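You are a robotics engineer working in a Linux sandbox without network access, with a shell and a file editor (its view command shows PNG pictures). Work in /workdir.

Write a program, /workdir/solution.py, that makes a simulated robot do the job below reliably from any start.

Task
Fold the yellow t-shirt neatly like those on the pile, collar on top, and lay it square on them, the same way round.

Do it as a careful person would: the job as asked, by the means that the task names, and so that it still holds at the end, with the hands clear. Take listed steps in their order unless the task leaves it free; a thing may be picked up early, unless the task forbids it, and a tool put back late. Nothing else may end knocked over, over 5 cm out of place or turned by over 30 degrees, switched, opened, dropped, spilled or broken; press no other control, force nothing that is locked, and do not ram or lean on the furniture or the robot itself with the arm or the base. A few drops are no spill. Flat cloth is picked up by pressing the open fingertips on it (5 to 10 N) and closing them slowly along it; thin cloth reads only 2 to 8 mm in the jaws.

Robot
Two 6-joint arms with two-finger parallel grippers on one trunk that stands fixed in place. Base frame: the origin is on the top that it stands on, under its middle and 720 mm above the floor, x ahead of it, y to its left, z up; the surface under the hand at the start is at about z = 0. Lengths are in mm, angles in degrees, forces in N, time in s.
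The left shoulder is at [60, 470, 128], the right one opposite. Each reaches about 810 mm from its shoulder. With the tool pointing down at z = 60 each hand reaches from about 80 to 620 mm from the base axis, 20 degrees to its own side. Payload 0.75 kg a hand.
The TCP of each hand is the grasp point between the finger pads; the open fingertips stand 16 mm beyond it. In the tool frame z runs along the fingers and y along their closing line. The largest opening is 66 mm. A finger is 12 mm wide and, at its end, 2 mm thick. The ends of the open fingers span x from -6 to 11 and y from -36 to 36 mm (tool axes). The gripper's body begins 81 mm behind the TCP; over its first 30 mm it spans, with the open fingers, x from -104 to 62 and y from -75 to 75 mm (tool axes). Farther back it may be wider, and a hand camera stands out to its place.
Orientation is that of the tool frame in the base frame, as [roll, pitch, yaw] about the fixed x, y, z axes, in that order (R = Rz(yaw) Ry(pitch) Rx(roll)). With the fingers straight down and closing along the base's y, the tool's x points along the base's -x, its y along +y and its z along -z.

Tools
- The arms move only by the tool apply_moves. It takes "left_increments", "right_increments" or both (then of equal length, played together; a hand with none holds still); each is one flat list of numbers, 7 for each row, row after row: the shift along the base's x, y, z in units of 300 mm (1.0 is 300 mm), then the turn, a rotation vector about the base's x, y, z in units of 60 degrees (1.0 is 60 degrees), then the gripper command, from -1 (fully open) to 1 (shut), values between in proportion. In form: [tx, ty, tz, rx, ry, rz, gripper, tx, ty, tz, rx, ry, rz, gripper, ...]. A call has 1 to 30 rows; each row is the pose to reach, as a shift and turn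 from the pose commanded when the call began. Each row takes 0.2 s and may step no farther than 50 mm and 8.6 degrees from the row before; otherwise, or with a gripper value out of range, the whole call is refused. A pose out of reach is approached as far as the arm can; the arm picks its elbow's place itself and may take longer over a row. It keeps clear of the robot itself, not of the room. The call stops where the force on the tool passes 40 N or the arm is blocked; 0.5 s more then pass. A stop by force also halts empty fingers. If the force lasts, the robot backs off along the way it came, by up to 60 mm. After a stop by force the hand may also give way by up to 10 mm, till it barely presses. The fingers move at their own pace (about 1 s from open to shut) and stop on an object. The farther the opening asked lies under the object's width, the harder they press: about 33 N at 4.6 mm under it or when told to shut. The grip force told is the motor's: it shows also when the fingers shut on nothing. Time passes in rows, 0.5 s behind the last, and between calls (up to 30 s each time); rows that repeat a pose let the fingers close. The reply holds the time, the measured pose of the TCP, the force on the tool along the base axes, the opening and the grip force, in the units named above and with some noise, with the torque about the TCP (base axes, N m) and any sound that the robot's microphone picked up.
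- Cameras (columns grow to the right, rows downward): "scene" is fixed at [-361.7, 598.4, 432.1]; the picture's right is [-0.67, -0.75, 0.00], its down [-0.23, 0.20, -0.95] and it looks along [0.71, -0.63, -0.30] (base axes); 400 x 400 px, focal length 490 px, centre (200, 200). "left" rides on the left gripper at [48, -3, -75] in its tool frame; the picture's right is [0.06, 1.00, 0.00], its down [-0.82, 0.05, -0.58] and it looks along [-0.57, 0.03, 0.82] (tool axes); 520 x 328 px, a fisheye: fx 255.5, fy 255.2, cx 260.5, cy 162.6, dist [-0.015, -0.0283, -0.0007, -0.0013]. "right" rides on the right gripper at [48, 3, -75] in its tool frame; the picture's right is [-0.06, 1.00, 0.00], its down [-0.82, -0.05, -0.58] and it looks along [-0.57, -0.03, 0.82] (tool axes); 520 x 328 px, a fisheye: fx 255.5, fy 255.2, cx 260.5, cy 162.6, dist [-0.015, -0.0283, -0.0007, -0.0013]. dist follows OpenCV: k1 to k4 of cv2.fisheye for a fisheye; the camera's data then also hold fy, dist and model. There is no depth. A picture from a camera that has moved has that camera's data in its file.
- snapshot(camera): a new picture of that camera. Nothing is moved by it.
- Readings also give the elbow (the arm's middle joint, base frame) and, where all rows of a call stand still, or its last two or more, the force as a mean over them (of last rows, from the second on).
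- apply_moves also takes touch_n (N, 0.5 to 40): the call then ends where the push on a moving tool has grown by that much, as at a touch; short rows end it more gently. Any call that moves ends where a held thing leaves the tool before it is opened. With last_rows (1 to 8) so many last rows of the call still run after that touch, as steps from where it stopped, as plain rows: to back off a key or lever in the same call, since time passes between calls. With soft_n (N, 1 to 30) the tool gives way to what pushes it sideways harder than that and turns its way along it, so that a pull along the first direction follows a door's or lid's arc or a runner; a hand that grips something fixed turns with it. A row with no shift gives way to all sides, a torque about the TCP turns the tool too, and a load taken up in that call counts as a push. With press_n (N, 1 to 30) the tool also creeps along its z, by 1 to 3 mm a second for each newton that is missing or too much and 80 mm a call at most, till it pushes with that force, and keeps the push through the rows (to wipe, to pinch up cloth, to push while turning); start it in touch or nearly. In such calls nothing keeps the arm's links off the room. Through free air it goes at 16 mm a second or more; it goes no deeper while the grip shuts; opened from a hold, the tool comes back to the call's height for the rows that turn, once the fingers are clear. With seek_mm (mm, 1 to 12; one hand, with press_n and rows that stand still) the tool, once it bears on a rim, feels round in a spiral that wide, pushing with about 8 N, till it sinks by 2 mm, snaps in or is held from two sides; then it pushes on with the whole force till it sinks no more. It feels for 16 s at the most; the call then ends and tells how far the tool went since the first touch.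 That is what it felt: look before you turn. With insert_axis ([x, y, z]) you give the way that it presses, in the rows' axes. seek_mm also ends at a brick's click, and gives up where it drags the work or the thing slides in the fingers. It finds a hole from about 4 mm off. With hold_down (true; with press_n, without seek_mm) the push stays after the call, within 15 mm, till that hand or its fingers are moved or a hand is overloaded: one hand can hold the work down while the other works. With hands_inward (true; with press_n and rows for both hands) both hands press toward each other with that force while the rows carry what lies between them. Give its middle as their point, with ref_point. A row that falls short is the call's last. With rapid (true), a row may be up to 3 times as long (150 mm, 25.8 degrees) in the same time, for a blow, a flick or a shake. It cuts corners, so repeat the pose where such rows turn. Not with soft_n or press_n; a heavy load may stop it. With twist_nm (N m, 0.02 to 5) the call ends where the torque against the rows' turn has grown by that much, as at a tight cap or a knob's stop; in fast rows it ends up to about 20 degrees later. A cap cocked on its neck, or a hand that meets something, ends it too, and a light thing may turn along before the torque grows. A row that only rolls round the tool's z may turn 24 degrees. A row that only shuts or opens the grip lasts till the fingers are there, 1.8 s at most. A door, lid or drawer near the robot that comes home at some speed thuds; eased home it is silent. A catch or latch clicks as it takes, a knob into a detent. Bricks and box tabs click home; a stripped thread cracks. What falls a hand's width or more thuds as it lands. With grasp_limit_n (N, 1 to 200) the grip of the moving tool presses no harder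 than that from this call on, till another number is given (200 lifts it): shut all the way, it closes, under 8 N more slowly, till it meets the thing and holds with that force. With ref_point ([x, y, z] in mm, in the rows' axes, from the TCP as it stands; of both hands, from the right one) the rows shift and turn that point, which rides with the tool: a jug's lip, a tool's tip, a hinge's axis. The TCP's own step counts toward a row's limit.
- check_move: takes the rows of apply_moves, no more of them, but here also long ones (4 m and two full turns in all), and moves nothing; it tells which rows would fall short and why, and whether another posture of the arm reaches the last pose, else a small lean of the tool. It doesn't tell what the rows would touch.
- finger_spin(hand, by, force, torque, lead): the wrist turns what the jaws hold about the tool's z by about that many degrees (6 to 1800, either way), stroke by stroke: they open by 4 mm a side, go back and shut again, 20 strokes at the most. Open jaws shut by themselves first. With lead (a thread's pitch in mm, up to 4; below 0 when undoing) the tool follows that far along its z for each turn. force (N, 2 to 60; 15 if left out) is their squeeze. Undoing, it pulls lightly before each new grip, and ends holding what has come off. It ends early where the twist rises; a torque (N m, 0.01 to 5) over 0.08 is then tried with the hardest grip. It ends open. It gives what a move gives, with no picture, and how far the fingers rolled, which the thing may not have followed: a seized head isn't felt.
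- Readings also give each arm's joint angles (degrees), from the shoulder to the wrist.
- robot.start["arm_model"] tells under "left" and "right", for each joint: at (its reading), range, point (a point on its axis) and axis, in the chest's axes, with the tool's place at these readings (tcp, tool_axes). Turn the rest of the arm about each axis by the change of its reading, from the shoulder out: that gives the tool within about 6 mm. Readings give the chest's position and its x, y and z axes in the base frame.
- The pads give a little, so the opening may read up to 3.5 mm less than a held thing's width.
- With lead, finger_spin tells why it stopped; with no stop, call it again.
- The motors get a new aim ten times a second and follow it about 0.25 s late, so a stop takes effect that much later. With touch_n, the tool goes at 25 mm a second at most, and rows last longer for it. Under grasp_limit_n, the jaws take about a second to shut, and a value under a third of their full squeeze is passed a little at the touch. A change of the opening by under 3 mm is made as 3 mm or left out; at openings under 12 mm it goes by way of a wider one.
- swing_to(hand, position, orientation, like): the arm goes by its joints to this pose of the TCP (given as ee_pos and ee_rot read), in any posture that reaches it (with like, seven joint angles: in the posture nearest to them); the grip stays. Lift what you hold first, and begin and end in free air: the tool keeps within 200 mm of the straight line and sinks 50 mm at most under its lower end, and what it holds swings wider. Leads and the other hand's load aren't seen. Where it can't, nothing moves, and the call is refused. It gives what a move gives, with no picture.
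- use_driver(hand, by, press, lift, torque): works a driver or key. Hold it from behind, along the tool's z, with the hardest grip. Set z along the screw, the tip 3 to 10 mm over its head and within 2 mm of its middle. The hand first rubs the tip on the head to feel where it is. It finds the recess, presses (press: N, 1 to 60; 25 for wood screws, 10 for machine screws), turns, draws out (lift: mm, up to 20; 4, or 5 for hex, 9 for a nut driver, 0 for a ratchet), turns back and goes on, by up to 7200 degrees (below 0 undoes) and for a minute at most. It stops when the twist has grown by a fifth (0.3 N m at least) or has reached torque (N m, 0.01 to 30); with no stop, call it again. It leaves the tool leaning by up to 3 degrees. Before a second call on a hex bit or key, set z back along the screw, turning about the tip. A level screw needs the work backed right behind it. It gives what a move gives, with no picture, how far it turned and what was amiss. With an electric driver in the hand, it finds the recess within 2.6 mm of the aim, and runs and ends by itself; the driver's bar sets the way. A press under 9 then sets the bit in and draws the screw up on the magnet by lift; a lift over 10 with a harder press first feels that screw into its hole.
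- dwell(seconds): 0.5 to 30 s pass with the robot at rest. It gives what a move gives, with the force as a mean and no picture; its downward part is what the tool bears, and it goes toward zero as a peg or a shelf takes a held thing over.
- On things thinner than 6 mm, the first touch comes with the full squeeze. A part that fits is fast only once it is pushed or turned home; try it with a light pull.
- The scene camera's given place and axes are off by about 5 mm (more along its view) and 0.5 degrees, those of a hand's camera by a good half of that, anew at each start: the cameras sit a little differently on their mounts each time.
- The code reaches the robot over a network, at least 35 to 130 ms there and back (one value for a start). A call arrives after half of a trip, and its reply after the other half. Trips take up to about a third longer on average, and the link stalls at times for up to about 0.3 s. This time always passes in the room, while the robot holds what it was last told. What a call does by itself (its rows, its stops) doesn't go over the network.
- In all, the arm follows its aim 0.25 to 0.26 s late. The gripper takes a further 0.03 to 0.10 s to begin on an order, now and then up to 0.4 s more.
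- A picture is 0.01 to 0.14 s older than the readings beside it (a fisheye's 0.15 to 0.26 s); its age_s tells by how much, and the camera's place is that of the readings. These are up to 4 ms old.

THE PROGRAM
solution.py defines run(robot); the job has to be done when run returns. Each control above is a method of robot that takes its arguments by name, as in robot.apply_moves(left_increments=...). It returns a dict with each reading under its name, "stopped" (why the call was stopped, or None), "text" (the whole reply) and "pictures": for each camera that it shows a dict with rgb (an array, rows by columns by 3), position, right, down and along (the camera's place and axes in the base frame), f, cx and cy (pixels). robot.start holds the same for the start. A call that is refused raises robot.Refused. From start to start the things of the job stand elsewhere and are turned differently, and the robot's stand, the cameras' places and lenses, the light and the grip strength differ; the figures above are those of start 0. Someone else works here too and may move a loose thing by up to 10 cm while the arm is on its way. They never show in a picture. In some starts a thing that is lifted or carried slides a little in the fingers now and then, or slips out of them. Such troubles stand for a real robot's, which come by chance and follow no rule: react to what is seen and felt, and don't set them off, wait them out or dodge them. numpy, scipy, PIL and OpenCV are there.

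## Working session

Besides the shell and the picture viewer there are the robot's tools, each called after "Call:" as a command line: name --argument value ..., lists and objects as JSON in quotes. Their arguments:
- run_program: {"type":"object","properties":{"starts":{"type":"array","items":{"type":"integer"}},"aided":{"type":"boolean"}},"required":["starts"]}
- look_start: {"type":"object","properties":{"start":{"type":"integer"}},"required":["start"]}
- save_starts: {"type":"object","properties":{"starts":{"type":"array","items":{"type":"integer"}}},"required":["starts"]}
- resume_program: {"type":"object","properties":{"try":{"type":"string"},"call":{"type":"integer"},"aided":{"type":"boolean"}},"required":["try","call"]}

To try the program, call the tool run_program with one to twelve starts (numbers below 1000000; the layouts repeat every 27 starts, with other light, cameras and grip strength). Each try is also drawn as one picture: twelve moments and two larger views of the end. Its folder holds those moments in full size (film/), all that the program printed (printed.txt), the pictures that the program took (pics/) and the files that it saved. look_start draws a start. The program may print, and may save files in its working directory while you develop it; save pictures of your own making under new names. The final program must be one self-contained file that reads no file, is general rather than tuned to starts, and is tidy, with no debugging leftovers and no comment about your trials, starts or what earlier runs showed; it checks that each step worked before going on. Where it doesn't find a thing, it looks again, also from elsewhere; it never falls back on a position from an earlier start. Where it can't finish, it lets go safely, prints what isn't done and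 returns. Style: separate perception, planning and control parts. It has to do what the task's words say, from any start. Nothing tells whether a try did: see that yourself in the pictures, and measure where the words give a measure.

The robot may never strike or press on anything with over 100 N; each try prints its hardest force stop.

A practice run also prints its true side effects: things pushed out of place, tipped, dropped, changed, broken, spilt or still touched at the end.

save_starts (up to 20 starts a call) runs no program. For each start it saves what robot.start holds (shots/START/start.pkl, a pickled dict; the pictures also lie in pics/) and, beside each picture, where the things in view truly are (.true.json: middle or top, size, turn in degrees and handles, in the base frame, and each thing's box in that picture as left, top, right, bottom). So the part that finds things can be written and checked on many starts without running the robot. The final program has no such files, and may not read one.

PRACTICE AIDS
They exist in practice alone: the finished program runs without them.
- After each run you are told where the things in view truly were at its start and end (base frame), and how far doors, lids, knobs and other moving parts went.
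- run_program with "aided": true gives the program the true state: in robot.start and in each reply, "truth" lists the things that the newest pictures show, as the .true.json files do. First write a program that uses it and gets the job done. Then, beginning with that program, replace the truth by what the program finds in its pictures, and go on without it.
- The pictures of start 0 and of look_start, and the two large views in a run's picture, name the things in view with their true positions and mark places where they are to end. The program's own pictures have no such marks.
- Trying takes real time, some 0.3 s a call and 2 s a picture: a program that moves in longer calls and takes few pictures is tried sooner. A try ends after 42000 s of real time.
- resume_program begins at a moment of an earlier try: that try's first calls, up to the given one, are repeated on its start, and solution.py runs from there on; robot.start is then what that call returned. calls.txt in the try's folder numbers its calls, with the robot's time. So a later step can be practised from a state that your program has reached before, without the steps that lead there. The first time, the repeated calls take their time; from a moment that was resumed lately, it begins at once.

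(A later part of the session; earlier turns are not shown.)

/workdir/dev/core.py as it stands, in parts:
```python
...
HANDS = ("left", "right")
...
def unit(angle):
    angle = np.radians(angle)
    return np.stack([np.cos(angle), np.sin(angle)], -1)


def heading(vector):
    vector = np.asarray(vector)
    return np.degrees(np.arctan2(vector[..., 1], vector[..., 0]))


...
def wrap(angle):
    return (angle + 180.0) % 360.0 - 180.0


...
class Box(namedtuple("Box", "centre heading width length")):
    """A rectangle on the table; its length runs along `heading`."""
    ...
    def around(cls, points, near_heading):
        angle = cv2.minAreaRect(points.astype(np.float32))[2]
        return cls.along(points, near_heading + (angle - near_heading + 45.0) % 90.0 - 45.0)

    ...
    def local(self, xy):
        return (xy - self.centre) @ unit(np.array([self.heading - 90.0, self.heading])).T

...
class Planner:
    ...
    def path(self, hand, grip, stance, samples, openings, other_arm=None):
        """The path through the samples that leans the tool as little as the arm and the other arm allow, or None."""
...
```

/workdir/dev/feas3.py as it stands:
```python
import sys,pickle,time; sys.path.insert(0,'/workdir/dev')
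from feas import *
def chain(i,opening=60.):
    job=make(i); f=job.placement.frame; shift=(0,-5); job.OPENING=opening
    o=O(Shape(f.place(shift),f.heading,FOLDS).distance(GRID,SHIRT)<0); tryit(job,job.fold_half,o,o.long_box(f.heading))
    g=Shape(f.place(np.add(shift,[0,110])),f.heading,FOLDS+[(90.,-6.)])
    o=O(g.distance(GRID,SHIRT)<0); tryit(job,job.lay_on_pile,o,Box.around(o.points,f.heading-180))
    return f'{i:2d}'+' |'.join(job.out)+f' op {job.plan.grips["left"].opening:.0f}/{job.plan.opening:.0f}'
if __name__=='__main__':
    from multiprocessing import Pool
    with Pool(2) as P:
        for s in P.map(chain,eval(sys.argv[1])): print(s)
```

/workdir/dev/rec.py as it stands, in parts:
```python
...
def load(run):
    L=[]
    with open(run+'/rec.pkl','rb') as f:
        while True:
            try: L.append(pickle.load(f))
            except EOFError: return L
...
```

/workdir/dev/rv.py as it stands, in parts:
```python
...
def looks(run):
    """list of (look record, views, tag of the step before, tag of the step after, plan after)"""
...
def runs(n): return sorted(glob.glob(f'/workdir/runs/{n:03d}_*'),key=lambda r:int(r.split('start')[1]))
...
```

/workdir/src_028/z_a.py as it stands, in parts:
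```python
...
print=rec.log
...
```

```bash
cd /workdir; python3 /tmp/c4.py 18 | cut -c1-200; cat src/z_p.py
```

```text
18/0#2    3/-    fh4 ['-', '1'] fp ['3', '1'] [-1 d295 13/-18 a104/108]
18/1#5    n/1    fh13  fp ['n', '0'] [10 d283 -5/-8 a89/99]
18/1#7    3/1    fh15  fp ['3', '2']
18/1#9    3/1    fh15  fp ['3', '2'] [3n d292 5/-22 a39/129]
18/1#10   3/1    fh16  fp ['3', '2'] [3n d291 7/-21 a35/126]
18/1#11   3/1    fh16  fp ['3', '2'] [3n d294 7/-22 a35/126]
18/1#12   3/1    fh15  fp ['3', '2'] [3n d292 4/-22 a40/129]
18/2#2    3/2    fh4 ['0', '-'] fp ['2', '0']
18/4#2    3/-    fh17  fp ['3', '2']
18/4#3    3/2    fh31  fp ['3', '1']
18/4#5    3/2    fh43  fp ['3', '1']
18/4#10   n/0    fh27  fp ['0', '2']
18/5#2    3/1    fh13  fp ['3', '2'] [12 d327 22/-9 a73/106]
18/5#4    3/1    fh14  fp ['3', '2']
18/5#6    3/1    fh16  fp ['3', '2'] [3n d276 3/-24 a56/137]
18/5#10   2/0    fh16  fp ['2', '3']
18/10#2   3/-    fh14  fp ['3', '2']
18/10#3   3/2    fh99  fp ['3', '-']
18/10#5   3/1    fh12  fp ['3', '2']
18/10#6   3/1    fh12  fp ['3', '2']
18/10#7   3/1    fh13  fp ['3', '2']
18/10#8   3/1    fh12  fp ['3', '2']
18/10#9   3/1    fh12  fp ['3', '2']
18/10#10  3/1    fh12  fp ['3', '2']
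18/10#11  3/1    fh12  fp ['3', '2']
18/10#12  3/1    fh13  fp ['3', '2']
18/15#4   -/-    fh7 ['1', '0'] fp ['0', '-'] [3n d304 -4/-22 a88/134] [01 d283 6/-10 a67/110]
18/15#5   -/-    fh7 ['1', '0'] fp ['0', '-'] [3n d310 -6/-23 a90/134] [01 d280 6/-10 a69/110]
18/15#6   -/-    fh6 ['1', '0'] fp ['0', '-'] [3n d310 -5/-24 a86/134] [01 d281 8/-9 a67/111]
18/15#7   -/-    fh7 ['1', '0'] fp ['0', '-'] [3n d308 -5/-22 a86/134] [01 d281 8/-9 a67/111]
18/15#8   -/-    fh6 ['1', '0'] fp ['0', '-'] [3n d308 -3/-23 a84/134] [01 d280 8/-9 a66/111]
18/15#9   -/-    fh6 ['1', '0'] fp ['0', '-'] [3n d307 -5/-22 a85/133] [01 d279 8/-8 a67/114]
18/15#10  -/-    fh7 ['1', '0'] fp ['0', '-'] [3n d309 -5/-23 a87/133] [01 d277 8/-8 a69/112]
18/15#11  -/-    fh7 ['1', '0'] fp ['0', '-'] [3n d309 -5/-25 a87/137] [01 d279 8/-8 a67/110]
18/15#12  -/-    fh7 ['1', '0'] fp ['0', '-'] [3n d311 -5/-24 a87/134] [01 d281 8/-9 a67/111]
18/21#5   2/0    fh12  fp ['2', '3']
18/21#6   2/0    fh12  fp ['2', '3']
18/21#7   2/0    fh12  fp ['2', '3']
18/21#8   2/0    fh12  fp ['2', '3']
18/21#9   2/0    fh12  fp ['2', '3']
18/21#10  2/0    fh12  fp ['2', '3']
18/21#11  2/0    fh12  fp ['2', '3']
18/21#12  2/0    fh12  fp ['2', '3']
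19/1#2    3/1    fh11  fp ['3', '2']
19/5#2    3/2    fh4 ['-', '1'] fp ['3', '1'] [3n d268 21/1 a50/137]
19/15#2   3/-    fh4 ['0', '-'] fp ['2', '0']
19/15#3   0/2    fh13  fp ['2', '3']
19/15#5   3/-    fh14  fp ['3', '2']
19/21#2   -/2    fh99  fp ['2', '3']
19/21#3   3/2    fh20  fp ['2', '0'] [21 d246 10/-17 a55/87]
19/21#5   -/-    fh13  fp ['-', '3'] [-- d274 19/-24 a89/130]
20/4#2    3/2    fh5 ['-', '1'] fp ['3', '1']
24/11#2   3/1    fh13  fp ['3', '2']
24/14#2   3/2    fh4 ['0', '-'] fp ['2', '0']
24/18#5   2/0    fh15  fp ['2', '3'] [2n d298 6/-25 a41/134]
26/2#2    3/2    fh3 ['0', '-'] fp ['2', '0']
26/13#2   3/-    fh8 ['0', '-'] fp ['3', '0']
26/13#3   3/0    fh6 ['1', '0'] fp ['3', '1'] [01 d291 9/-5 a64/97]
28/28#9   n/1    fh23  fp ['n', '0'] [10 d251 1/-9 a79/106]
28/28#10  n/0    fh31  fp ['0', '2'] [01 d296 -2/-13 a67/89]
28/28#11  2/0    fh99  fp ['0', 'n'] [0- d307 -7/-15 a47/97]
28/28#13  n/0    fh22  fp ['0', '2'] [0- d282 7/-4 a58/94]
28/28#14  2/0    fh99  fp ['0', 'n'] [01 d291 5/-4 a47/104]
28/28#15  n/0    fh99  fp ['0', '1'] [01 d301 -8/-19 a64/102]
28/29#2   3/-    fh6 ['0', '-'] fp ['3', '0']
28/29#6   3/1    fh18  fp ['3', '2'] [-2 d258 18/-6 a67/97]
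28/29#16  -/0    fh25  fp ['-', '3']
28/29#17  -/3    fh18  fp ['-', '0']
28/31#9   n/-    fh99  fp ['-', '3'] [n3 d278 -13/-22 a80/107]
28/31#10  3/-    fh12  fp ['3', '2'] [3n d279 2/-9 a43/131]
28/35#8   n/1    fh8 ['0', '1'] fp ['1', '3'] [n3 d302 5/-24 a70/100] [10 d308 -6/-10 a93/98]
28/35#9   3/1    fh11  fp ['3', '2']
28/35#16  n/1    fh15  fp ['1', '3'] [n3 d306 4/-21 a52/97] [10 d269 2/-19 a82/103]
28/37#2   3/-    fh10  fp ['3', '2']
28/37#3   3/2    fh99  fp ['3', '0']
28/37#4   3/0    fh2 ['1', '0'] fp ['3', '1'] [01 d296 3/-2 a79/100]
28/37#6   n/0    fh23  fp ['0', '2'] [01 d241 -2/-7 a84/97]
28/37#7   2/0    fh10 ['3', '0'] fp ['2', '3']
28/37#11  3/-    fh10 ['0', '1'] fp ['3', '12']
28/37#12  3/12   fh14  fp ['3', '0'] [120 d305 -7/-18 a85/100]
28/37#13  3/0    fh2 ['1', '0'] fp ['0', '2'] [3n d289 9/-24 a55/131] [01 d300 3/-2 a83/97]
28/38#13  n/-    fh19  fp ['n', '-']
28/38#14  n/-    fh99  fp ['-', '2']
28/38#15  2/-    fh20  fp ['-', 'n']
28/40#9   n/1    fh18  fp ['1', '3'] [10 d301 -3/-11 a68/96]
28/40#10  3/1    fh13  fp ['3', '2']
28/41#10  n/1    fh13  fp ['n', '0'] [10 d282 2/-9 a67/97]
28/41#11  n/0    fh11  fp ['0', '2'] [01 d293 4/-5 a69/92]
28/41#12  2/0    fh15  fp ['2', '3']
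28/41#14  n/01   fh21  fp ['01', '3']
28/41#15  3/0    fh9 ['3', 'n'] fp ['0', 'n']
28/41#16  n/0    fh39  fp ['0', '2'] [01 d270 -2/-6 a65/101]
28/42#13  1/-    fh12  fp ['-', '0'] [10 d280 -4/-10 a72/105]
28/42#14  0/-    fh36  fp ['-', '1'] [01 d269 1/-5 a68/70]
28/42#15  1/-    fh99  fp ['-', '0'] [-0 d329 16/-18 a98/92]
28/42#18  0/2    fh12  fp ['2', '3']
28/43#9   n/1    fh20  fp ['1', '3'] [10 d308 -5/-10 a73/94]
28/43#10  3/1    fh14  fp ['3', '2']
28/48#9   n/1    fh17  fp ['1', '3'] [10 d303 -4/-16 a82/94]
28/48#10  3/1    fh15  fp ['3', '2'] [3n d269 8/-24 a64/139]
28/49#9   n/1    fh17  fp ['n', '0'] [10 d301 -5/-11 a69/101]
28/49#10  n/0    fh13  fp ['0', '2'] [01 d276 -2/-10 a71/101]
28/49#11  2/0    fh15  fp ['2', '3']
28/49#13  n/-    fh12  fp ['n', '0'] [n3 d311 8/-18 a57/102]
28/49#14  n/0    fh17  fp ['0', '-'] [01 d290 1/-7 a52/93]
28/49#15  -/0    fh99  fp ['-', '1'] [01 d295 -4/-16 a67/100]

import pickle,time
def run(robot):
    room=Room(); H=Hands(robot,room); H.bend_elbows(); rng=np.random.default_rng(int(robot.start['left_ee_pos'][0]*10)); out=[]; t0=time.time()
    def go(poses):
        H.travel({h:H.arms[h].joints(np.array(p,float),T) for h,(p,T) in poses.items()}); H.anchor()
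    def probe(kind,hand,tips,tools):
        o=forward(hand,H.aims[hand]); rows=np.c_[(tips-16*tools[:,:,2]-tcp(o))/300,rotation_between(o.tool,tools)/60,np.full(len(tips),1-2*46/66)]
        try: r=robot.check_move(**{hand+'_increments':rows.ravel().tolist()})
        except robot.Refused as e: r={'text':'REFUSED '+str(e)}
        out.append(dict(kind=kind,hand=hand,tips=tips,tools=tools,reply={k:v for k,v in r.items() if k!='pictures'},aims=dict(H.aims)))
        if len(out)%40==1: print(kind,r['text'][:500])
    for yaw in(0.,90.,180.):
        go({'right':((200,-270,200),tool_axes(yaw,np.zeros(2)))})
        for _ in range(30):
            a=rng.uniform(40,115); z=rng.choice([10,50,55,60,100,150]); T=tool_axes(yaw+rng.uniform(-25,25),rng.uniform(-20,20,2))
            r=np.linspace(250,76,30); tips=at_height(SHOULDER['right'][:2]+r[:,None]*unit(a),z)
            probe('base','right',tips,np.repeat(T[None],30,0))
    for yaw in(0.,180.,60.):
        go({'left':((200,-100,240),tool_axes(yaw,np.array([0.,-30.])))})
        for _ in range(30):
            y=rng.uniform(-190,-70); z=rng.choice([60,130,200,240]); T=tool_axes(yaw+rng.uniform(-25,25),np.array([rng.uniform(-30,10),-rng.uniform(25,50)]))
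            tips=np.c_[np.linspace(120,-112,30),np.full(30,y),np.full(30,z)]
            probe('post','left',tips,np.repeat(T[None],30,0))
    for yr in(0.,180.,90.):
      for yl in(0.,180.,90.):
        go({'right':((250,-160,80),tool_axes(yr,np.array([0.,15.]))),'left':((250,100,80),tool_axes(yl,np.array([0.,-20.])))})
        for _ in range(12):
            T=tool_axes(yl+rng.uniform(-25,25),np.array([rng.uniform(-20,20),-rng.uniform(5,45)]))
            tips=np.c_[np.full(30,250+rng.uniform(-20,20)),np.linspace(50,-124,30),np.full(30,80.)]
            probe('hand','left',tips,np.repeat(T[None],30,0))
    pickle.dump(out,open('probe.pkl','wb')); print(len(out),time.time()-t0)
```

View /workdir/pics/a.png

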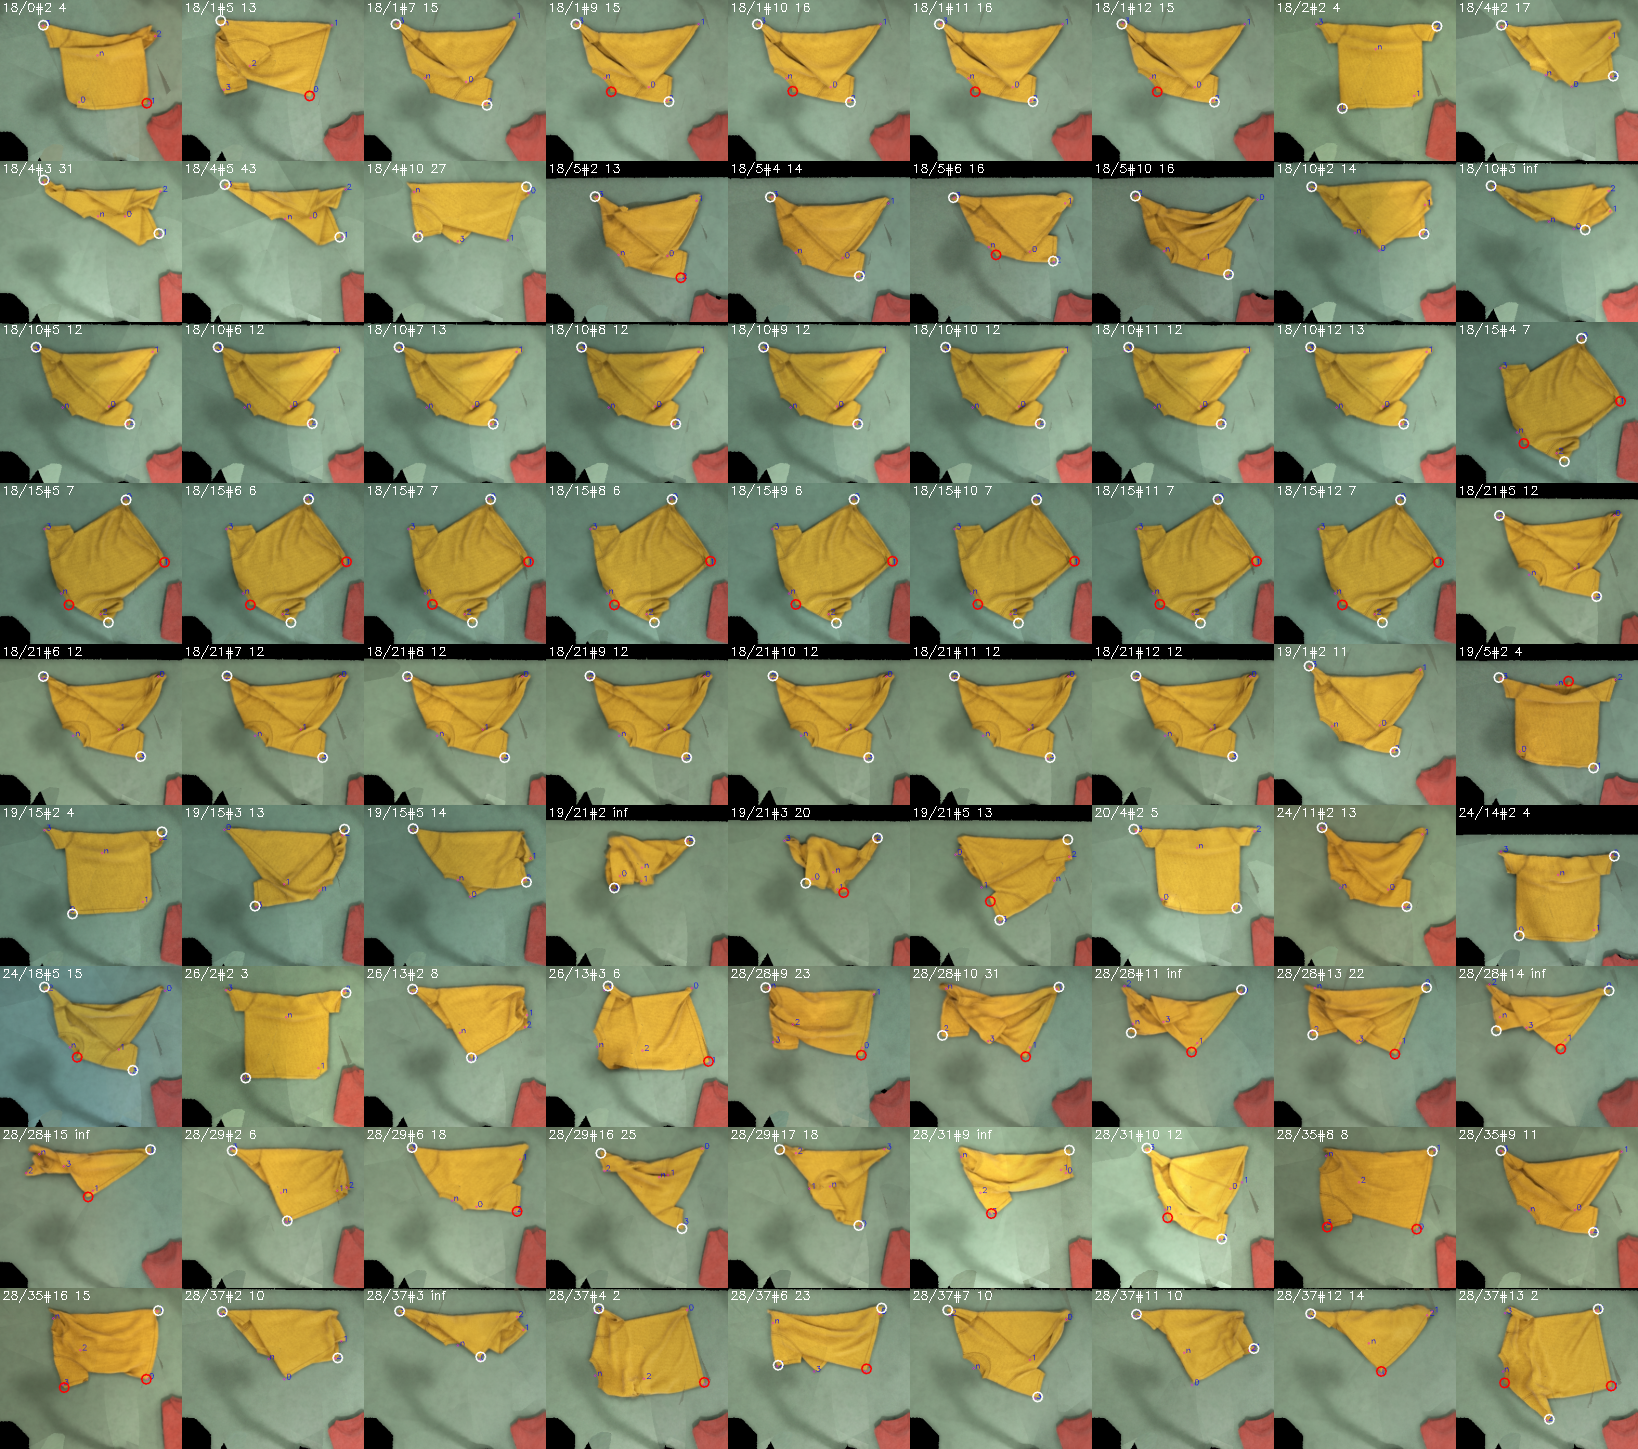

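```bash
cd /workdir; cat > /tmp/q2.py <<'E'
import sys,pickle; sys.path.insert(0,'/workdir/dev')
from rv import *
from collections import defaultdict
W=defaultdict(list)
for r in runs(28):
    s=r.split('start')[1]; cur=None
    for e in rec.load(r):
        if e['kind']=='plan': cur=(e['tag'],[]); W[e['tag']].append((s,cur[1],e))
        elif e['kind']=='call' and e['name']=='apply_moves' and cur:
            H=[h for h in HANDS if h+'_increments' in e['args']]
            if all(e['args'][h+'_increments'][-1]>.99 for h in H): cur[1].append([e['reply'][h+'_grip_width'] for h in H])
for t in('fold_half','lay_on_pile'):
    print(t)
    for s,w,e in W[t]:
        ln=[np.degrees(np.arccos(-p[1][e['rests'][1],2,2])).round() for p in e['paths'].values()]
        print(' ',s,e['grips']['left'][6],w,ln)
E
python3 /tmp/q2.py; cat /tmp/g1.py; cd dev; time python3 feas3.py "range(27)"
```

```text
fold_half
  28 50.0 [[4.3, 2.9], [3.6, 2.9], [3.6, 2.5], [3.2, 2.5]] [np.float64(3.0), np.float64(49.0)]
  29 50.0 [[7.5, 6.2], [7.5, 6.2], [2.9, 5.7], [2.9, 5.7]] [np.float64(5.0), np.float64(49.0)]
  31 50.0 [[3.7, 4.6], [3.7, 4.6], [3.1, 4.2], [3.1, 3.8]] [np.float64(3.0), np.float64(49.0)]
  31 50.0 [[6.1, 3.1], [6.1, 3.1], [3.1, 3.0], [3.1, 3.0]] [np.float64(3.0), np.float64(50.0)]
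  35 50.0 [[3.0, 3.6], [3.0, 3.6], [2.7, 3.6], [2.7, 3.6]] [np.float64(3.0), np.float64(49.0)]
  35 50.0 [[3.9, 3.0], [3.9, 3.0], [3.9, 2.7], [3.9, 2.7]] [np.float64(5.0), np.float64(54.0)]
  38 50.0 [[2.9, 6.8], [2.9, 6.8], [2.9, 3.2], [2.9, 3.2]] [np.float64(3.0), np.float64(46.0)]
  40 50.0 [[4.0, 3.8], [4.0, 3.8], [3.8, 3.5], [3.8, 3.5]] [np.float64(3.0), np.float64(47.0)]
  40 50.0 [[3.5, 4.0], [3.5, 4.0], [2.8, 4.0], [2.5, 4.0]] [np.float64(3.0), np.float64(49.0)]
  41 50.0 [[3.3, 5.5], [3.3, 5.5], [3.3, 4.8], [3.3, 4.8]] [np.float64(3.0), np.float64(37.0)]
  42 50.0 [[3.3, 3.3], [3.3, 3.3], [3.0, 3.3], [3.0, 3.3]] [np.float64(3.0), np.float64(36.0)]
  43 50.0 [[3.4, 3.8], [3.4, 3.8], [3.1, 3.6], [3.1, 3.6]] [np.float64(5.0), np.float64(49.0)]
  43 50.0 [[4.3, 5.5], [4.3, 5.5], [3.4, 4.8], [3.4, 5.0]] [np.float64(3.0), np.float64(49.0)]
  48 50.0 [[2.2, 4.3], [2.2, 4.3], [2.2, 4.0], [2.2, 4.0]] [np.float64(3.0), np.float64(48.0)]
  48 50.0 [[3.6, 3.6], [3.6, 3.6], [3.2, 3.2], [3.2, 3.2]] [np.float64(3.0), np.float64(45.0)]
  49 50.0 [[4.0, 4.0], [4.0, 4.0], [3.6, 4.0], [3.6, 4.0]] [np.float64(5.0), np.float64(49.0)]
lay_on_pile
  28 60.0 [[6.8, 7.2], [6.8, 7.2], [6.1, 6.5], [5.8, 6.5]] [np.float64(38.0), np.float64(6.0)]
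  29 60.0 [[7.8, 6.8], [7.8, 6.8], [7.0, 6.0], [7.0, 6.0]] [np.float64(28.0), np.float64(10.0)]
  31 52.0 [[6.8, 9.4], [6.7, 9.4], [6.0, 8.2], [6.0, 8.2]] [np.float64(30.0), np.float64(10.0)]
  31 60.0 [[11.9, 8.6], [10.6, 8.6], [9.4, 8.0], [9.2, 8.0]] [np.float64(44.0), np.float64(5.0)]
  38 52.0 [[7.6, 7.6], [7.6, 7.6], [6.8, 6.5], [6.5, 6.5]] [np.float64(45.0), np.float64(10.0)]
  40 52.0 [[7.8, 4.8], [7.8, 4.8], [7.0, 4.5], [7.0, 4.5]] [np.float64(19.0), np.float64(10.0)]
  40 60.0 [[7.2, 7.5], [7.2, 7.5], [6.8, 6.8], [6.8, 6.8]] [np.float64(23.0), np.float64(13.0)]
  41 60.0 [[8.5, 7.4], [8.5, 7.4], [7.8, 7.4], [7.8, 7.0]] [np.float64(46.0), np.float64(9.0)]
  42 60.0 [[8.9, 7.0], [8.9, 7.0], [8.5, 6.7], [8.5, 6.7]] [np.float64(38.0), np.float64(5.0)]
  43 60.0 [[7.9, 8.4], [7.9, 8.4], [7.4, 7.4], [7.2, 7.4]] [np.float64(34.0), np.float64(10.0)]
  43 52.0 [[7.0, 7.0], [7.0, 7.0], [6.0, 6.2], [6.0, 6.5]] [np.float64(30.0), np.float64(6.0)]
  48 52.0 [[4.3, 7.9], [4.3, 7.9], [4.3, 7.6], [4.3, 7.6]] [np.float64(35.0), np.float64(10.0)]
  48 60.0 [[6.5, 7.2], [6.5, 7.2], [6.1, 6.8], [6.1, 6.8]] [np.float64(38.0), np.float64(9.0)]
  49 52.0 [[4.6, 4.0], [4.6, 4.0], [4.0, 3.6], [4.0, 3.6]] [np.float64(35.0), np.float64(6.0)]
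import sys; sys.path.insert(0,'/workdir/dev')
from rv import *
ims=[]
for run in sys.argv[1:]:
    r=f'/workdir/runs/{run}'; L=rec.load(r)
    p=[e for e in L if e['kind']=='plan' and e['tag']=='lay_on_pile'][0]; print(run,[p['paths'][h][0][[0,p['rests'][1]]].round().ravel() for h in HANDS])
    last=None; row=[]; hand=[]
    for e in L:
        if e['kind']=='call' and e['n']>=p['n']:
            for T in e['reply'].get('truth') or []:
                if T['name'][0]=='y':
                    P=np.array(T['own_corners']+[T['neck']]).round()
                    if last is None or np.abs(P-last).max()>14: print('  ',e['n'],*[n+str(q).replace('.','') for n,q in zip('hhssn',P)],T.get('top_z'),e['reply'].get('left_grip_width'),e['reply'].get('right_grip_width')); last=P
            if e['name']=='snapshot':
                c=e['args']['camera']; im=np.array(e['reply']['pictures'][c]['rgb'])
                if c=='scene': row.append(im)
    ims+=[cv2.resize(row[2],(520,520),interpolation=cv2.INTER_CUBIC)]
save(tile(ims,3),'a')
 0 l sk  0 lean  3/ 3/16 r sk -1 lean 42/49/36  0s | l sk -3 lean 36/43/19 r sk  0 lean  9/ 7/29  2s op 60/46
 1 l sk  0 lean  3/ 3/16 r sk -1 lean 42/49/36  0s | l sk -3 lean 36/48/13 r sk  0 lean  9/ 7/34  2s op 60/46
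 2 l sk  0 lean  3/ 3/18 r sk -1 lean 42/46/36  0s | l sk -2 lean 29/33/27 r sk -1 lean 16/10/16  2s op 60/46
 3 l sk  0 lean  3/ 3/16 r sk -1 lean 42/46/36  0s | l sk -3 lean 36/48/24 r sk  0 lean  9/ 9/20  2s op 60/46
 4 l sk  0 lean  3/ 3/15 r sk  9 lean 42/49/35  0s | l sk -3 lean 36/44/28 r sk  0 lean  9/ 2/13  2s op 60/46
 5 l sk  0 lean  3/ 3/18 r sk  9 lean 42/48/33  0s | l sk -2 lean 29/18/20 r sk -1 lean 16/28/24  2s op 60/46
 6 l sk  0 lean  3/ 3/18 r sk  9 lean 42/49/33  0s | l sk -3 lean 36/24/13 r sk  0 lean  9/20/32  2s op 60/46
 7 l sk  0 lean  3/ 3/15 r sk -1 lean 42/49/38  0s | l sk -3 lean 36/44/43 r sk  0 lean  9/ 2/ 5  2s op 60/46
 8 l sk  0 lean  3/ 3/15 r sk  9 lean 42/49/35  0s | l sk -3 lean 36/49/33 r sk  0 lean  9/ 5/10  2s op 60/46
 9 l sk  0 lean  3/ 3/18 r sk  9 lean 42/49/33  0s | l sk -3 lean 36/38/28 r sk  0 lean  9/ 5/18  2s op 60/46
10 l sk  0 lean  3/ 3/16 r sk  9 lean 42/49/33  0s | l sk -3 lean 36/38/19 r sk  0 lean  9/ 4/27  2s op 60/46
11 l sk  0 lean  3/ 3/13 r sk -1 lean 42/49/36  0s | l sk -3 lean 36/48/19 r sk  0 lean  9/ 7/25  2s op 60/46
12 l sk  0 lean  3/ 3/18 r sk  9 lean 42/49/33  0s | l sk -3 lean 36/43/38 r sk  0 lean  9/ 0/ 5  2s op 60/46
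13 l sk  0 lean  3/ 3/15 r sk -1 lean 42/49/36  0s | l sk -3 lean 36/28/23 r sk  0 lean  9/17/23  2s op 60/46
14 l sk  0 lean  3/ 3/23 r sk 19 lean 42/39/18  1s | l sk -3 lean 36/46/18 r sk -1 lean 11/13/29  7s op 60/46
15 l sk  0 lean  3/ 3/20 r sk -1 lean 42/47/37  0s | l sk  0 lean  9/43/37 r sk  3 lean 36/ 1/ 6  2s op 60/46
16 l sk  0 lean  3/ 3/15 r sk -1 lean 42/49/36  0s | l sk -3 lean 36/39/13 r sk  0 lean  9/ 7/31  2s op 60/46
17 l sk  0 lean  3/ 3/16 r sk  9 lean 42/49/33  0s | l sk -3 lean 36/34/33 r sk  0 lean  9/13/10  2s op 60/46
18 l sk  0 lean  3/ 3/16 r sk  9 lean 42/49/33  0s | l sk -3 lean 36/44/18 r sk  0 lean  9/ 3/26  2s op 60/46
19 l sk  0 lean  3/ 3/18 r sk  9 lean 42/49/33  0s | l sk -3 lean 36/35/25 r sk  0 lean  9/ 9/23  2s op 60/46
20 l sk  0 lean  3/ 3/15 r sk -1 lean 42/49/36  0s | l sk -3 lean 36/33/32 r sk  0 lean  9/13/10  2s op 60/46
21 l sk  0 lean  3/ 3/18 r sk  9 lean 42/48/33  0s | l sk -2 lean 29/39/53 r sk -1 lean 16/ 9/ 8  6s op 60/46
22 l sk  0 lean  3/ 3/15 r sk -1 lean 42/49/38  0s | l sk -3 lean 36/38/48 r sk  0 lean  9/ 4/ 9  2s op 60/38
23 l sk  0 lean  3/ 3/15 r sk -1 lean 42/49/36  0s | l sk -3 lean 36/54/33 r sk  0 lean  9/10/10  2s op 60/46
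24 l sk  0 lean  3/ 3/15 r sk  9 lean 42/49/35  0s | l sk -3 lean 36/33/28 r sk  0 lean  9/12/18  2s op 60/46
25 l sk  0 lean  3/ 3/15 r sk  9 lean 42/49/35  0s | l sk -3 lean 36/39/28 r sk  0 lean  9/ 4/18  2s op 60/46
26 l sk  0 lean  3/ 3/15 r sk  9 lean 42/49/35  0s | l sk -3 lean 36/48/18 r sk  0 lean  9/ 7/30  2s op 60/46
real	0m39.305s
user	1m14.259s
sys	0m1.378s
```

```bash
cd /workdir; cat > /tmp/q3.py <<'E'
import sys,pickle; sys.path.insert(0,'/workdir/dev')
from rv import *
def rel(T,toward):
    f,r=unit(toward),unit(toward-90.); z=T[:,2]; y=T[:2,1]
    return f"{np.degrees(np.arcsin(z[:2]@f)):4.0f}{np.degrees(np.arcsin(z[:2]@r)):4.0f}{wrap(2*(heading(y)-toward-90))/2:4.0f}"
for r in runs(int(sys.argv[1])):
    s=r.split('start')[1]
    for i,k in enumerate(looks(r)):
        for e in k['plans']:
            if e['tag']=='lay_on_pile':
                B=Box.around(k['points'],k['shape'][0][1]+180); p=Box(*k['pile']); R=e['rests']
                print(s,str(i).rjust(2),' || '.join(h[0]+rel(T[0],B.heading)+' |'+rel(T[R[1]],p.heading)+' |'+rel(T[R[2]],p.heading)+f' x{B.local(P[0,:2])[0]:4.0f}>{p.local(P[R[2],:2])[0]:4.0f}' for h,(P,T) in e['paths'].items()))
E
echo "tip forward, tip right, yaw at pinch | top | release"; python3 /tmp/q3.py 28
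```

```text
tip forward, tip right, yaw at pinch | top | release
28  6 l  19  12 -12 | -18  32  -5 |  -1   8 -10 x -63> -63 || r -15  -6   9 |  -6   0  10 |  19 -22  14 x  53>  53
29 11 l  26  13 -12 |   4  28 -12 |   8  26 -13 x -59> -59 || r  -8  -7   9 |  -2 -10  10 |   0 -13  10 x  56>  56
31  6 l  19  13 -12 |  -3  30 -11 |  -0  20 -11 x -72> -72 || r  -2 -10  10 |  -1  10  10 |  -5  -6  10 x  72>  72
31 15 l  26  13 -12 |  -3  43 -12 |   1  28 -12 x -55> -55 || r  -8  -7   9 |  -1   5  10 |  -1 -10  10 x  54>  54
38 10 l  19  13 -12 | -14  41  -6 |  -4  20 -10 x -61> -61 || r -15  -7   9 |  -7   8  10 |   6 -16  11 x  58>  58
40  6 l  12  12 -11 |   1  19 -11 |   3  19 -11 x -68> -68 || r  -2 -10  10 |  -2 -10  10 |  -2  -8  10 x  69>  69
40 15 l  12  11 -11 |   2  23 -11 |   5  22 -12 x -57> -57 || r -22  -5   8 |  -4 -13  10 |   0 -18  11 x  57>  57
41  6 l  39  14 -13 | -42  17  -1 | -13  13  -9 x -56> -56 || r  -1  -8  10 |  -1  -8  10 |  -6 -23  10 x  59>  59
42  6 l  19  12 -12 |   5  38 -14 |   9  31 -14 x -61> -61 || r  -8  -7   9 |  -0   5  10 |  -1  -8  10 x  61>  61
43  6 l  26  13 -12 |  -4  33 -11 |  -1  13 -10 x -52> -52 || r -15  -6   9 |  -1 -10  10 |  14 -28  14 x  48>  48
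43 15 l  19  13 -12 |  -4  30 -10 |  -1  15 -10 x -60> -60 || r  -9  -9   9 |  -3  -5  10 |   5 -17  11 x  61>  61
48  6 l  19  13 -12 |  -2  35 -11 |   3  34 -13 x -70> -70 || r  -2 -10  10 |  -2 -10  10 |  -3   7  10 x  63>  63
48 15 l  19  12 -12 |  -1  38 -12 |   6  43 -16 x -55> -55 || r -15  -6   9 |  -1  -8  10 |  -2   8  10 x  60>  60
49  6 l  19  13 -12 |  -1  35 -12 |   5  39 -15 x -63> -72 || r  -2 -10  10 |   1  -6  10 |  -6  11  11 x  63>  54
```

```bash
cd /workdir; cat dev/ed.py dev/build.py dev/dry.py; sed -n 1,60p dev/sim.py; ls -d src*; grep -n "" runs/028_start43/calls.txt | sed -n '205,222p' | cut -c1-150; grep -n "STEP" runs/028_start43/log.txt runs/028_start41/log.txt | head -24
```

```text
def edit(p,pairs):
    p='/workdir/src/'+p; s=open(p).read()
    for a,b in pairs:
        if isinstance(a,tuple):
            i=s.index(a[0]); j=s.index(a[1],i) if a[1] else len(s); s=s[:i]+b+s[j:]
        else:
            assert a in s,a; s=s.replace(a,b)
    open(p,'w').write(s)
import glob,sys
src=''.join(open(f).read() for f in sorted(glob.glob('/workdir/src/[a-y]_*.py')))
open('/workdir/dev/core.py','w').write(src)
if len(sys.argv)>1:
    open('/workdir/solution.py','w').write(src+(open('/workdir/src/z_'+sys.argv[1]+'.py').read() if sys.argv[1]!='final' else ''))
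from sim import *
from t1 import mosaic,px
import traceback,rec,os,builtins
rec.log=builtins.print; rec.dump=lambda x:None
os.makedirs('/workdir/locks',exist_ok=True)
exec(open('/workdir/src/z_a.py').read(),core.__dict__)
core.print=lambda *a:None if a[0] in('STEP','  shift') else builtins.print(*a)
def dry(i,noise=(8,8,2),pics=None):
    R=Sim(i); rng=np.random.default_rng(i); R.n=0; R.t0=time.time(); R.Y=None; R.tag=''
    job=core.Dev(R); carry=job.hands.carry; T=[time.time()]
    def c(plan,outline):
        cpu=time.time()-T[0]; t0,a0=R.t,R.awake; carry(plan,outline); n=R.tag; d=''
        for h,p in plan.paths.items():
            q=job.hands.arms[h].joints(*p); ln=np.degrees(np.arccos(np.clip(-p.tools[:,2,2],-1,1))); sk=wrap(2*(heading(p.tools[0][:,1])-plan.grips[h].closing))/2
            d+=f' {h[0]} {plan.grips[h].point.round()} skew {sk:.0f} lean {ln[0]:.0f}/{ln.max():.0f}/{ln[plan.rests[-2]]:.0f} top {p.tips[:,2].max():.0f}'
        print(i,n,f'cpu {cpu:.1f} sim {R.t-t0:.1f} awake {R.awake-a0:.1f}',d)
        if pics is not None:
            im=mosaic(outline.views,3)
            for h,p in plan.paths.items():
                col=(255,0,0) if h=='left' else (0,0,255)
                cv2.polylines(im,[np.array([px(x[:2]) for x in p.tips])],False,col)
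                for r in plan.rests[:-1]:
                    a=p.tips[r,:2]; y=p.tools[r][:2,1]; x=p.tools[r][:2,0]; cv2.line(im,px(a-23*y),px(a+23*y),(255,255,255),2); cv2.line(im,px(a),px(a+25*x),(0,0,0))
            pics.append(im[30:,60:-60])
        if n=='drag':
            R.z=3.; R.neck=None; a=plan.paths['left'].tips[-1,:2]; tw=heading(a-[260,-10])
            R.poly=[Box(a,tw,0,0).place(np.array([[0,14],[25,-20],[60,-200],[30,-440],[-50,-430],[-130,-330],[-70,-200],[-25,-20]])*[-1,1])]
        elif n=='lay_by_ends':
            a,b=[plan.paths[h].tips[-1,:2] for h in HANDS]
            R.set_shape(Shape((a+b)/2-[108,0]+rng.normal(size=2)*noise[:2],rng.normal()*noise[2],[(90,100)]))
        elif n=='lay_by_hem':
            p=job.placement; R.shape=Shape(p.frame.centre+rng.normal(size=2)*noise[:2],p.frame.heading+rng.normal()*noise[2]); R.set_shape(R.shape); R.neck=None
        elif n=='fold_side':
            R.shape=R.shape.folded_along([(-2.,86.),(182.,86.)][len(R.shape.folds)]); R.set_shape(R.shape); R.neck=None
        elif n=='fold_half':
            f=R.shape.frame; g=Shape(f.place([0,95]),f.heading,R.shape.folds+[(90.,-10.)]); R.set_shape(g); R.neck=Box.around(GRID[R.poly[0]],f.heading+180)
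        elif n=='lay_on_pile':
            b=R.pile; R.poly=[b.place(np.array([[1,1],[1,-1],[-1,-1],[-1,1]])*[b.width/2,b.length/2])]; R.z=R.top+14; R.neck=b
        T[0]=time.time()
    job.hands.carry=c
    core.script(job,R)
    print(i,'total sim',round(R.t),'awake',round(R.awake))
    return R,job
if __name__=='__main__':
    pics=[]
    for i in sys.argv[1:]: dry(int(i),pics=pics)
    save(tile(pics[:9],3),'a')
"""rendering stand-in for dry runs: perfect kinematics, paper-like shirt set by the harness"""
import sys,pickle,json,time,copy; sys.path.insert(0,'/workdir/dev')
from core import *
import core
from cam import rays,tile,save
np.set_printoptions(precision=1,suppress=True,linewidth=200)
def full(h,q):
    s=-SIDE[h]; q=q*[s,1,1,s,1,s]; return list(np.insert(q,2,0.))
class Sim:
    class Refused(Exception): pass
    def __init__(s,i):
        s.start=pickle.load(open(f'/workdir/shots/{i}/start.pkl','rb'))
        arms,V,s.pile,s.top,s.walls=pickle.load(open(f'/tmp/cal_{i}.pkl','rb'))
        s.mount={v.arm.hand:v for v in V[:2]}
        s.poly=[Outline(V,3.).points]; s.z=3.; s.neck=None
        rng=np.random.default_rng(i); s.tex=blur(rng.normal(size=(700,900)),2.); s.tex/=s.tex.std()
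        s.q={h:np.delete(s.start[h+'_joint angles'],2)*[-SIDE[h],1,1,-SIDE[h],1,-SIDE[h]] for h in HANDS}
        s.cmd={h:(tcp(forward(h,s.q[h])),forward(h,s.q[h]).tool) for h in HANDS}; s.w={h:66. for h in HANDS}; s.t=0; s.arm={h:Arm(h) for h in HANDS}
        s.room=Room(); s.room.walls=(s.walls[0][5:-5],s.walls[1][5:-5]); s.room.pile,s.room.pile_top=s.pile,s.top
        s.trace=[]; s.awake=0
        uv=np.moveaxis(np.mgrid[0:328,0:520],0,-1)[...,::-1]
        s.rays={h:rays({**v.picture,'right':[1,0,0],'down':[0,1,0],'along':[0,0,1]},uv) for h,v in s.mount.items()}
        s.fing={h:np.all([~v.open for v in V if v.arm.hand==h],0) for h in HANDS}
    def reply(s):
        r={'stopped':None,'text':'','time_s':round(s.t,1),'pictures':{}}
        for h in HANDS: r[h+'_joint angles']=full(h,s.q[h]); r[h+'_grip_width']=s.w[h]; r[h+'_wrist_force']=[0,0,0]; r[h+'_ee_pos']=list(tcp(forward(h,s.q[h])))
        return r
    def apply_moves(s,**a):
        M={h:np.array(a[h+'_increments']).reshape(-1,7) for h in HANDS if h+'_increments' in a}
        n=len(next(iter(M.values()))); assert 1<=n<=30 and all(len(m)==n for m in M.values()); o=dict(s.cmd)
        worst=99; mg=99
        for k in range(n):
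            for h,m in M.items():
                p=o[h][0]+m[k,:3]*300; R=rotation(m[k,3:6]*60)@o[h][1]
                assert length(p-s.cmd[h][0])<50 and length(rotation_between(s.cmd[h][1],R))<8.6,(length(p-s.cmd[h][0]),length(rotation_between(s.cmd[h][1],R)))
                assert -1<=m[k,6]<=1
                s.cmd[h]=(p,R); tip=p+16*R[:,2]; tip[2]=max(tip[2],s.room.surface(tip[:2])-1)
                s.q[h]=inverse(h,tip,R); w=33*(1-m[k,6]); s.w[h]=max(w,4.)
                if s.t>3: mg=min(mg,joint_margin(s.q[h]))
            B=[forward(h,s.q[h]) for h in HANDS]
            worst=min(worst,gap_between(*B,max(s.w.values()))-28,*(s.room.clearance(b,s.w[h])+6 for h,b in zip(HANDS,B)))
            s.trace.append((s.t,{h:forward(h,s.q[h]) for h in HANDS},dict(s.w)))
        dt=.2*n+.6; s.t+=dt
        if min(s.w.values())<60: s.awake+=dt
        if worst<0 or mg<-3: print(f'   !! t={s.t:.1f} clearance {worst:.0f} margin {mg:.0f}')
        return s.reply()
    def swing_to(s,**a): s.t+=1; return s.reply()
    def snapshot(s,camera):
        if camera=='scene': return {'pictures':{}}
        v=s.mount[camera]; rd=forward(camera,s.q[camera]); tr=s.arm[camera].links(s.q[camera])
        pic={**v.picture,'position':rd.tip+rd.tool@v.mount_place}
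        pic['right'],pic['down'],pic['along']=v.mount_axes@rd.tool.T
        P=tr.tip+tr.tool@v.mount_place; D=s.rays[camera]@(v.mount_axes@tr.tool.T); D[...,2]=np.minimum(D[...,2],-1e-3)
        at=lambda z:(P+D*((z-P[2])/D[...,2])[...,None])[...,:2]
        G=at(0); im=np.array([110,150,120.])*(1+.03*lookup(s.tex,(G+[400,900])/2))[...,None]
        im[(s.room.wall_distance(G[::4,::4])<0).repeat(4,0).repeat(4,1)]=200
        def neck(B,G,top):
            L=B.local(G); return (np.abs(L[...,0])<50)&(np.abs(L[...,1]-top+62-42*np.abs(L[...,0]/58)**2.6)<2.5)
        G=at(s.top-10); im[s.pile.distance(G)<0]=[200,90,80]; G=at(s.top); im[neck(s.pile,G,s.pile.length/2)]=[150,65,60]
        m=np.zeros((420,512),np.uint8)
src
src_019
src_020
src_024
src_025
src_026
src_027
src_028
205:205 252.3 s apply_moves
206:206 252.3 s snapshot
207:207 252.3 s snapshot
208:208 252.4 s snapshot
209:209 255.9 s apply_moves
210:210 255.9 s snapshot
211:211 256.0 s snapshot
212:212 256.0 s snapshot
213:213 258.1 s apply_moves
214:214 258.2 s snapshot
215:215 258.2 s snapshot
216:216 258.3 s snapshot
217:217 263.1 s apply_moves
218:218 266.6 s apply_moves
219:219 266.7 s snapshot
220:220 266.8 s snapshot
221:221 269.2 s apply_moves
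222:222 269.2 s snapshot
runs/028_start43/log.txt:4:STEP drag call 42 real 216
runs/028_start43/log.txt:12:STEP lay_by_ends call 75 real 1119
runs/028_start43/log.txt:21:STEP lay_by_hem call 97 real 1801
runs/028_start43/log.txt:31:STEP fold_side call 131 real 2378
runs/028_start43/log.txt:41:STEP fold_side call 161 real 2839
runs/028_start43/log.txt:51:STEP fold_half call 191 real 3307
runs/028_start43/log.txt:63:STEP lay_on_pile call 232 real 3883
runs/028_start43/log.txt:76:STEP drag call 271 real 5073
runs/028_start43/log.txt:84:STEP lay_by_ends call 293 real 5657
runs/028_start43/log.txt:94:STEP lay_by_ends call 317 real 6481
runs/028_start43/log.txt:103:STEP lay_by_ends call 340 real 7384
runs/028_start43/log.txt:113:STEP lay_by_hem call 364 real 8084
runs/028_start43/log.txt:123:STEP fold_side call 399 real 8702
runs/028_start43/log.txt:133:STEP fold_side call 429 real 9193
runs/028_start43/log.txt:143:STEP fold_half call 460 real 9607
runs/028_start43/log.txt:156:STEP lay_on_pile call 500 real 10213
runs/028_start41/log.txt:4:STEP drag call 54 real 252
runs/028_start41/log.txt:12:STEP lay_by_ends call 75 real 1114
runs/028_start41/log.txt:22:STEP lay_by_hem call 99 real 1755
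runs/028_start41/log.txt:32:STEP fold_side call 133 real 2360
runs/028_start41/log.txt:42:STEP fold_side call 163 real 2820
runs/028_start41/log.txt:52:STEP fold_half call 194 real 3305
runs/028_start41/log.txt:64:STEP lay_on_pile call 234 real 3946
runs/028_start41/log.txt:77:STEP drag call 287 real 7016
```

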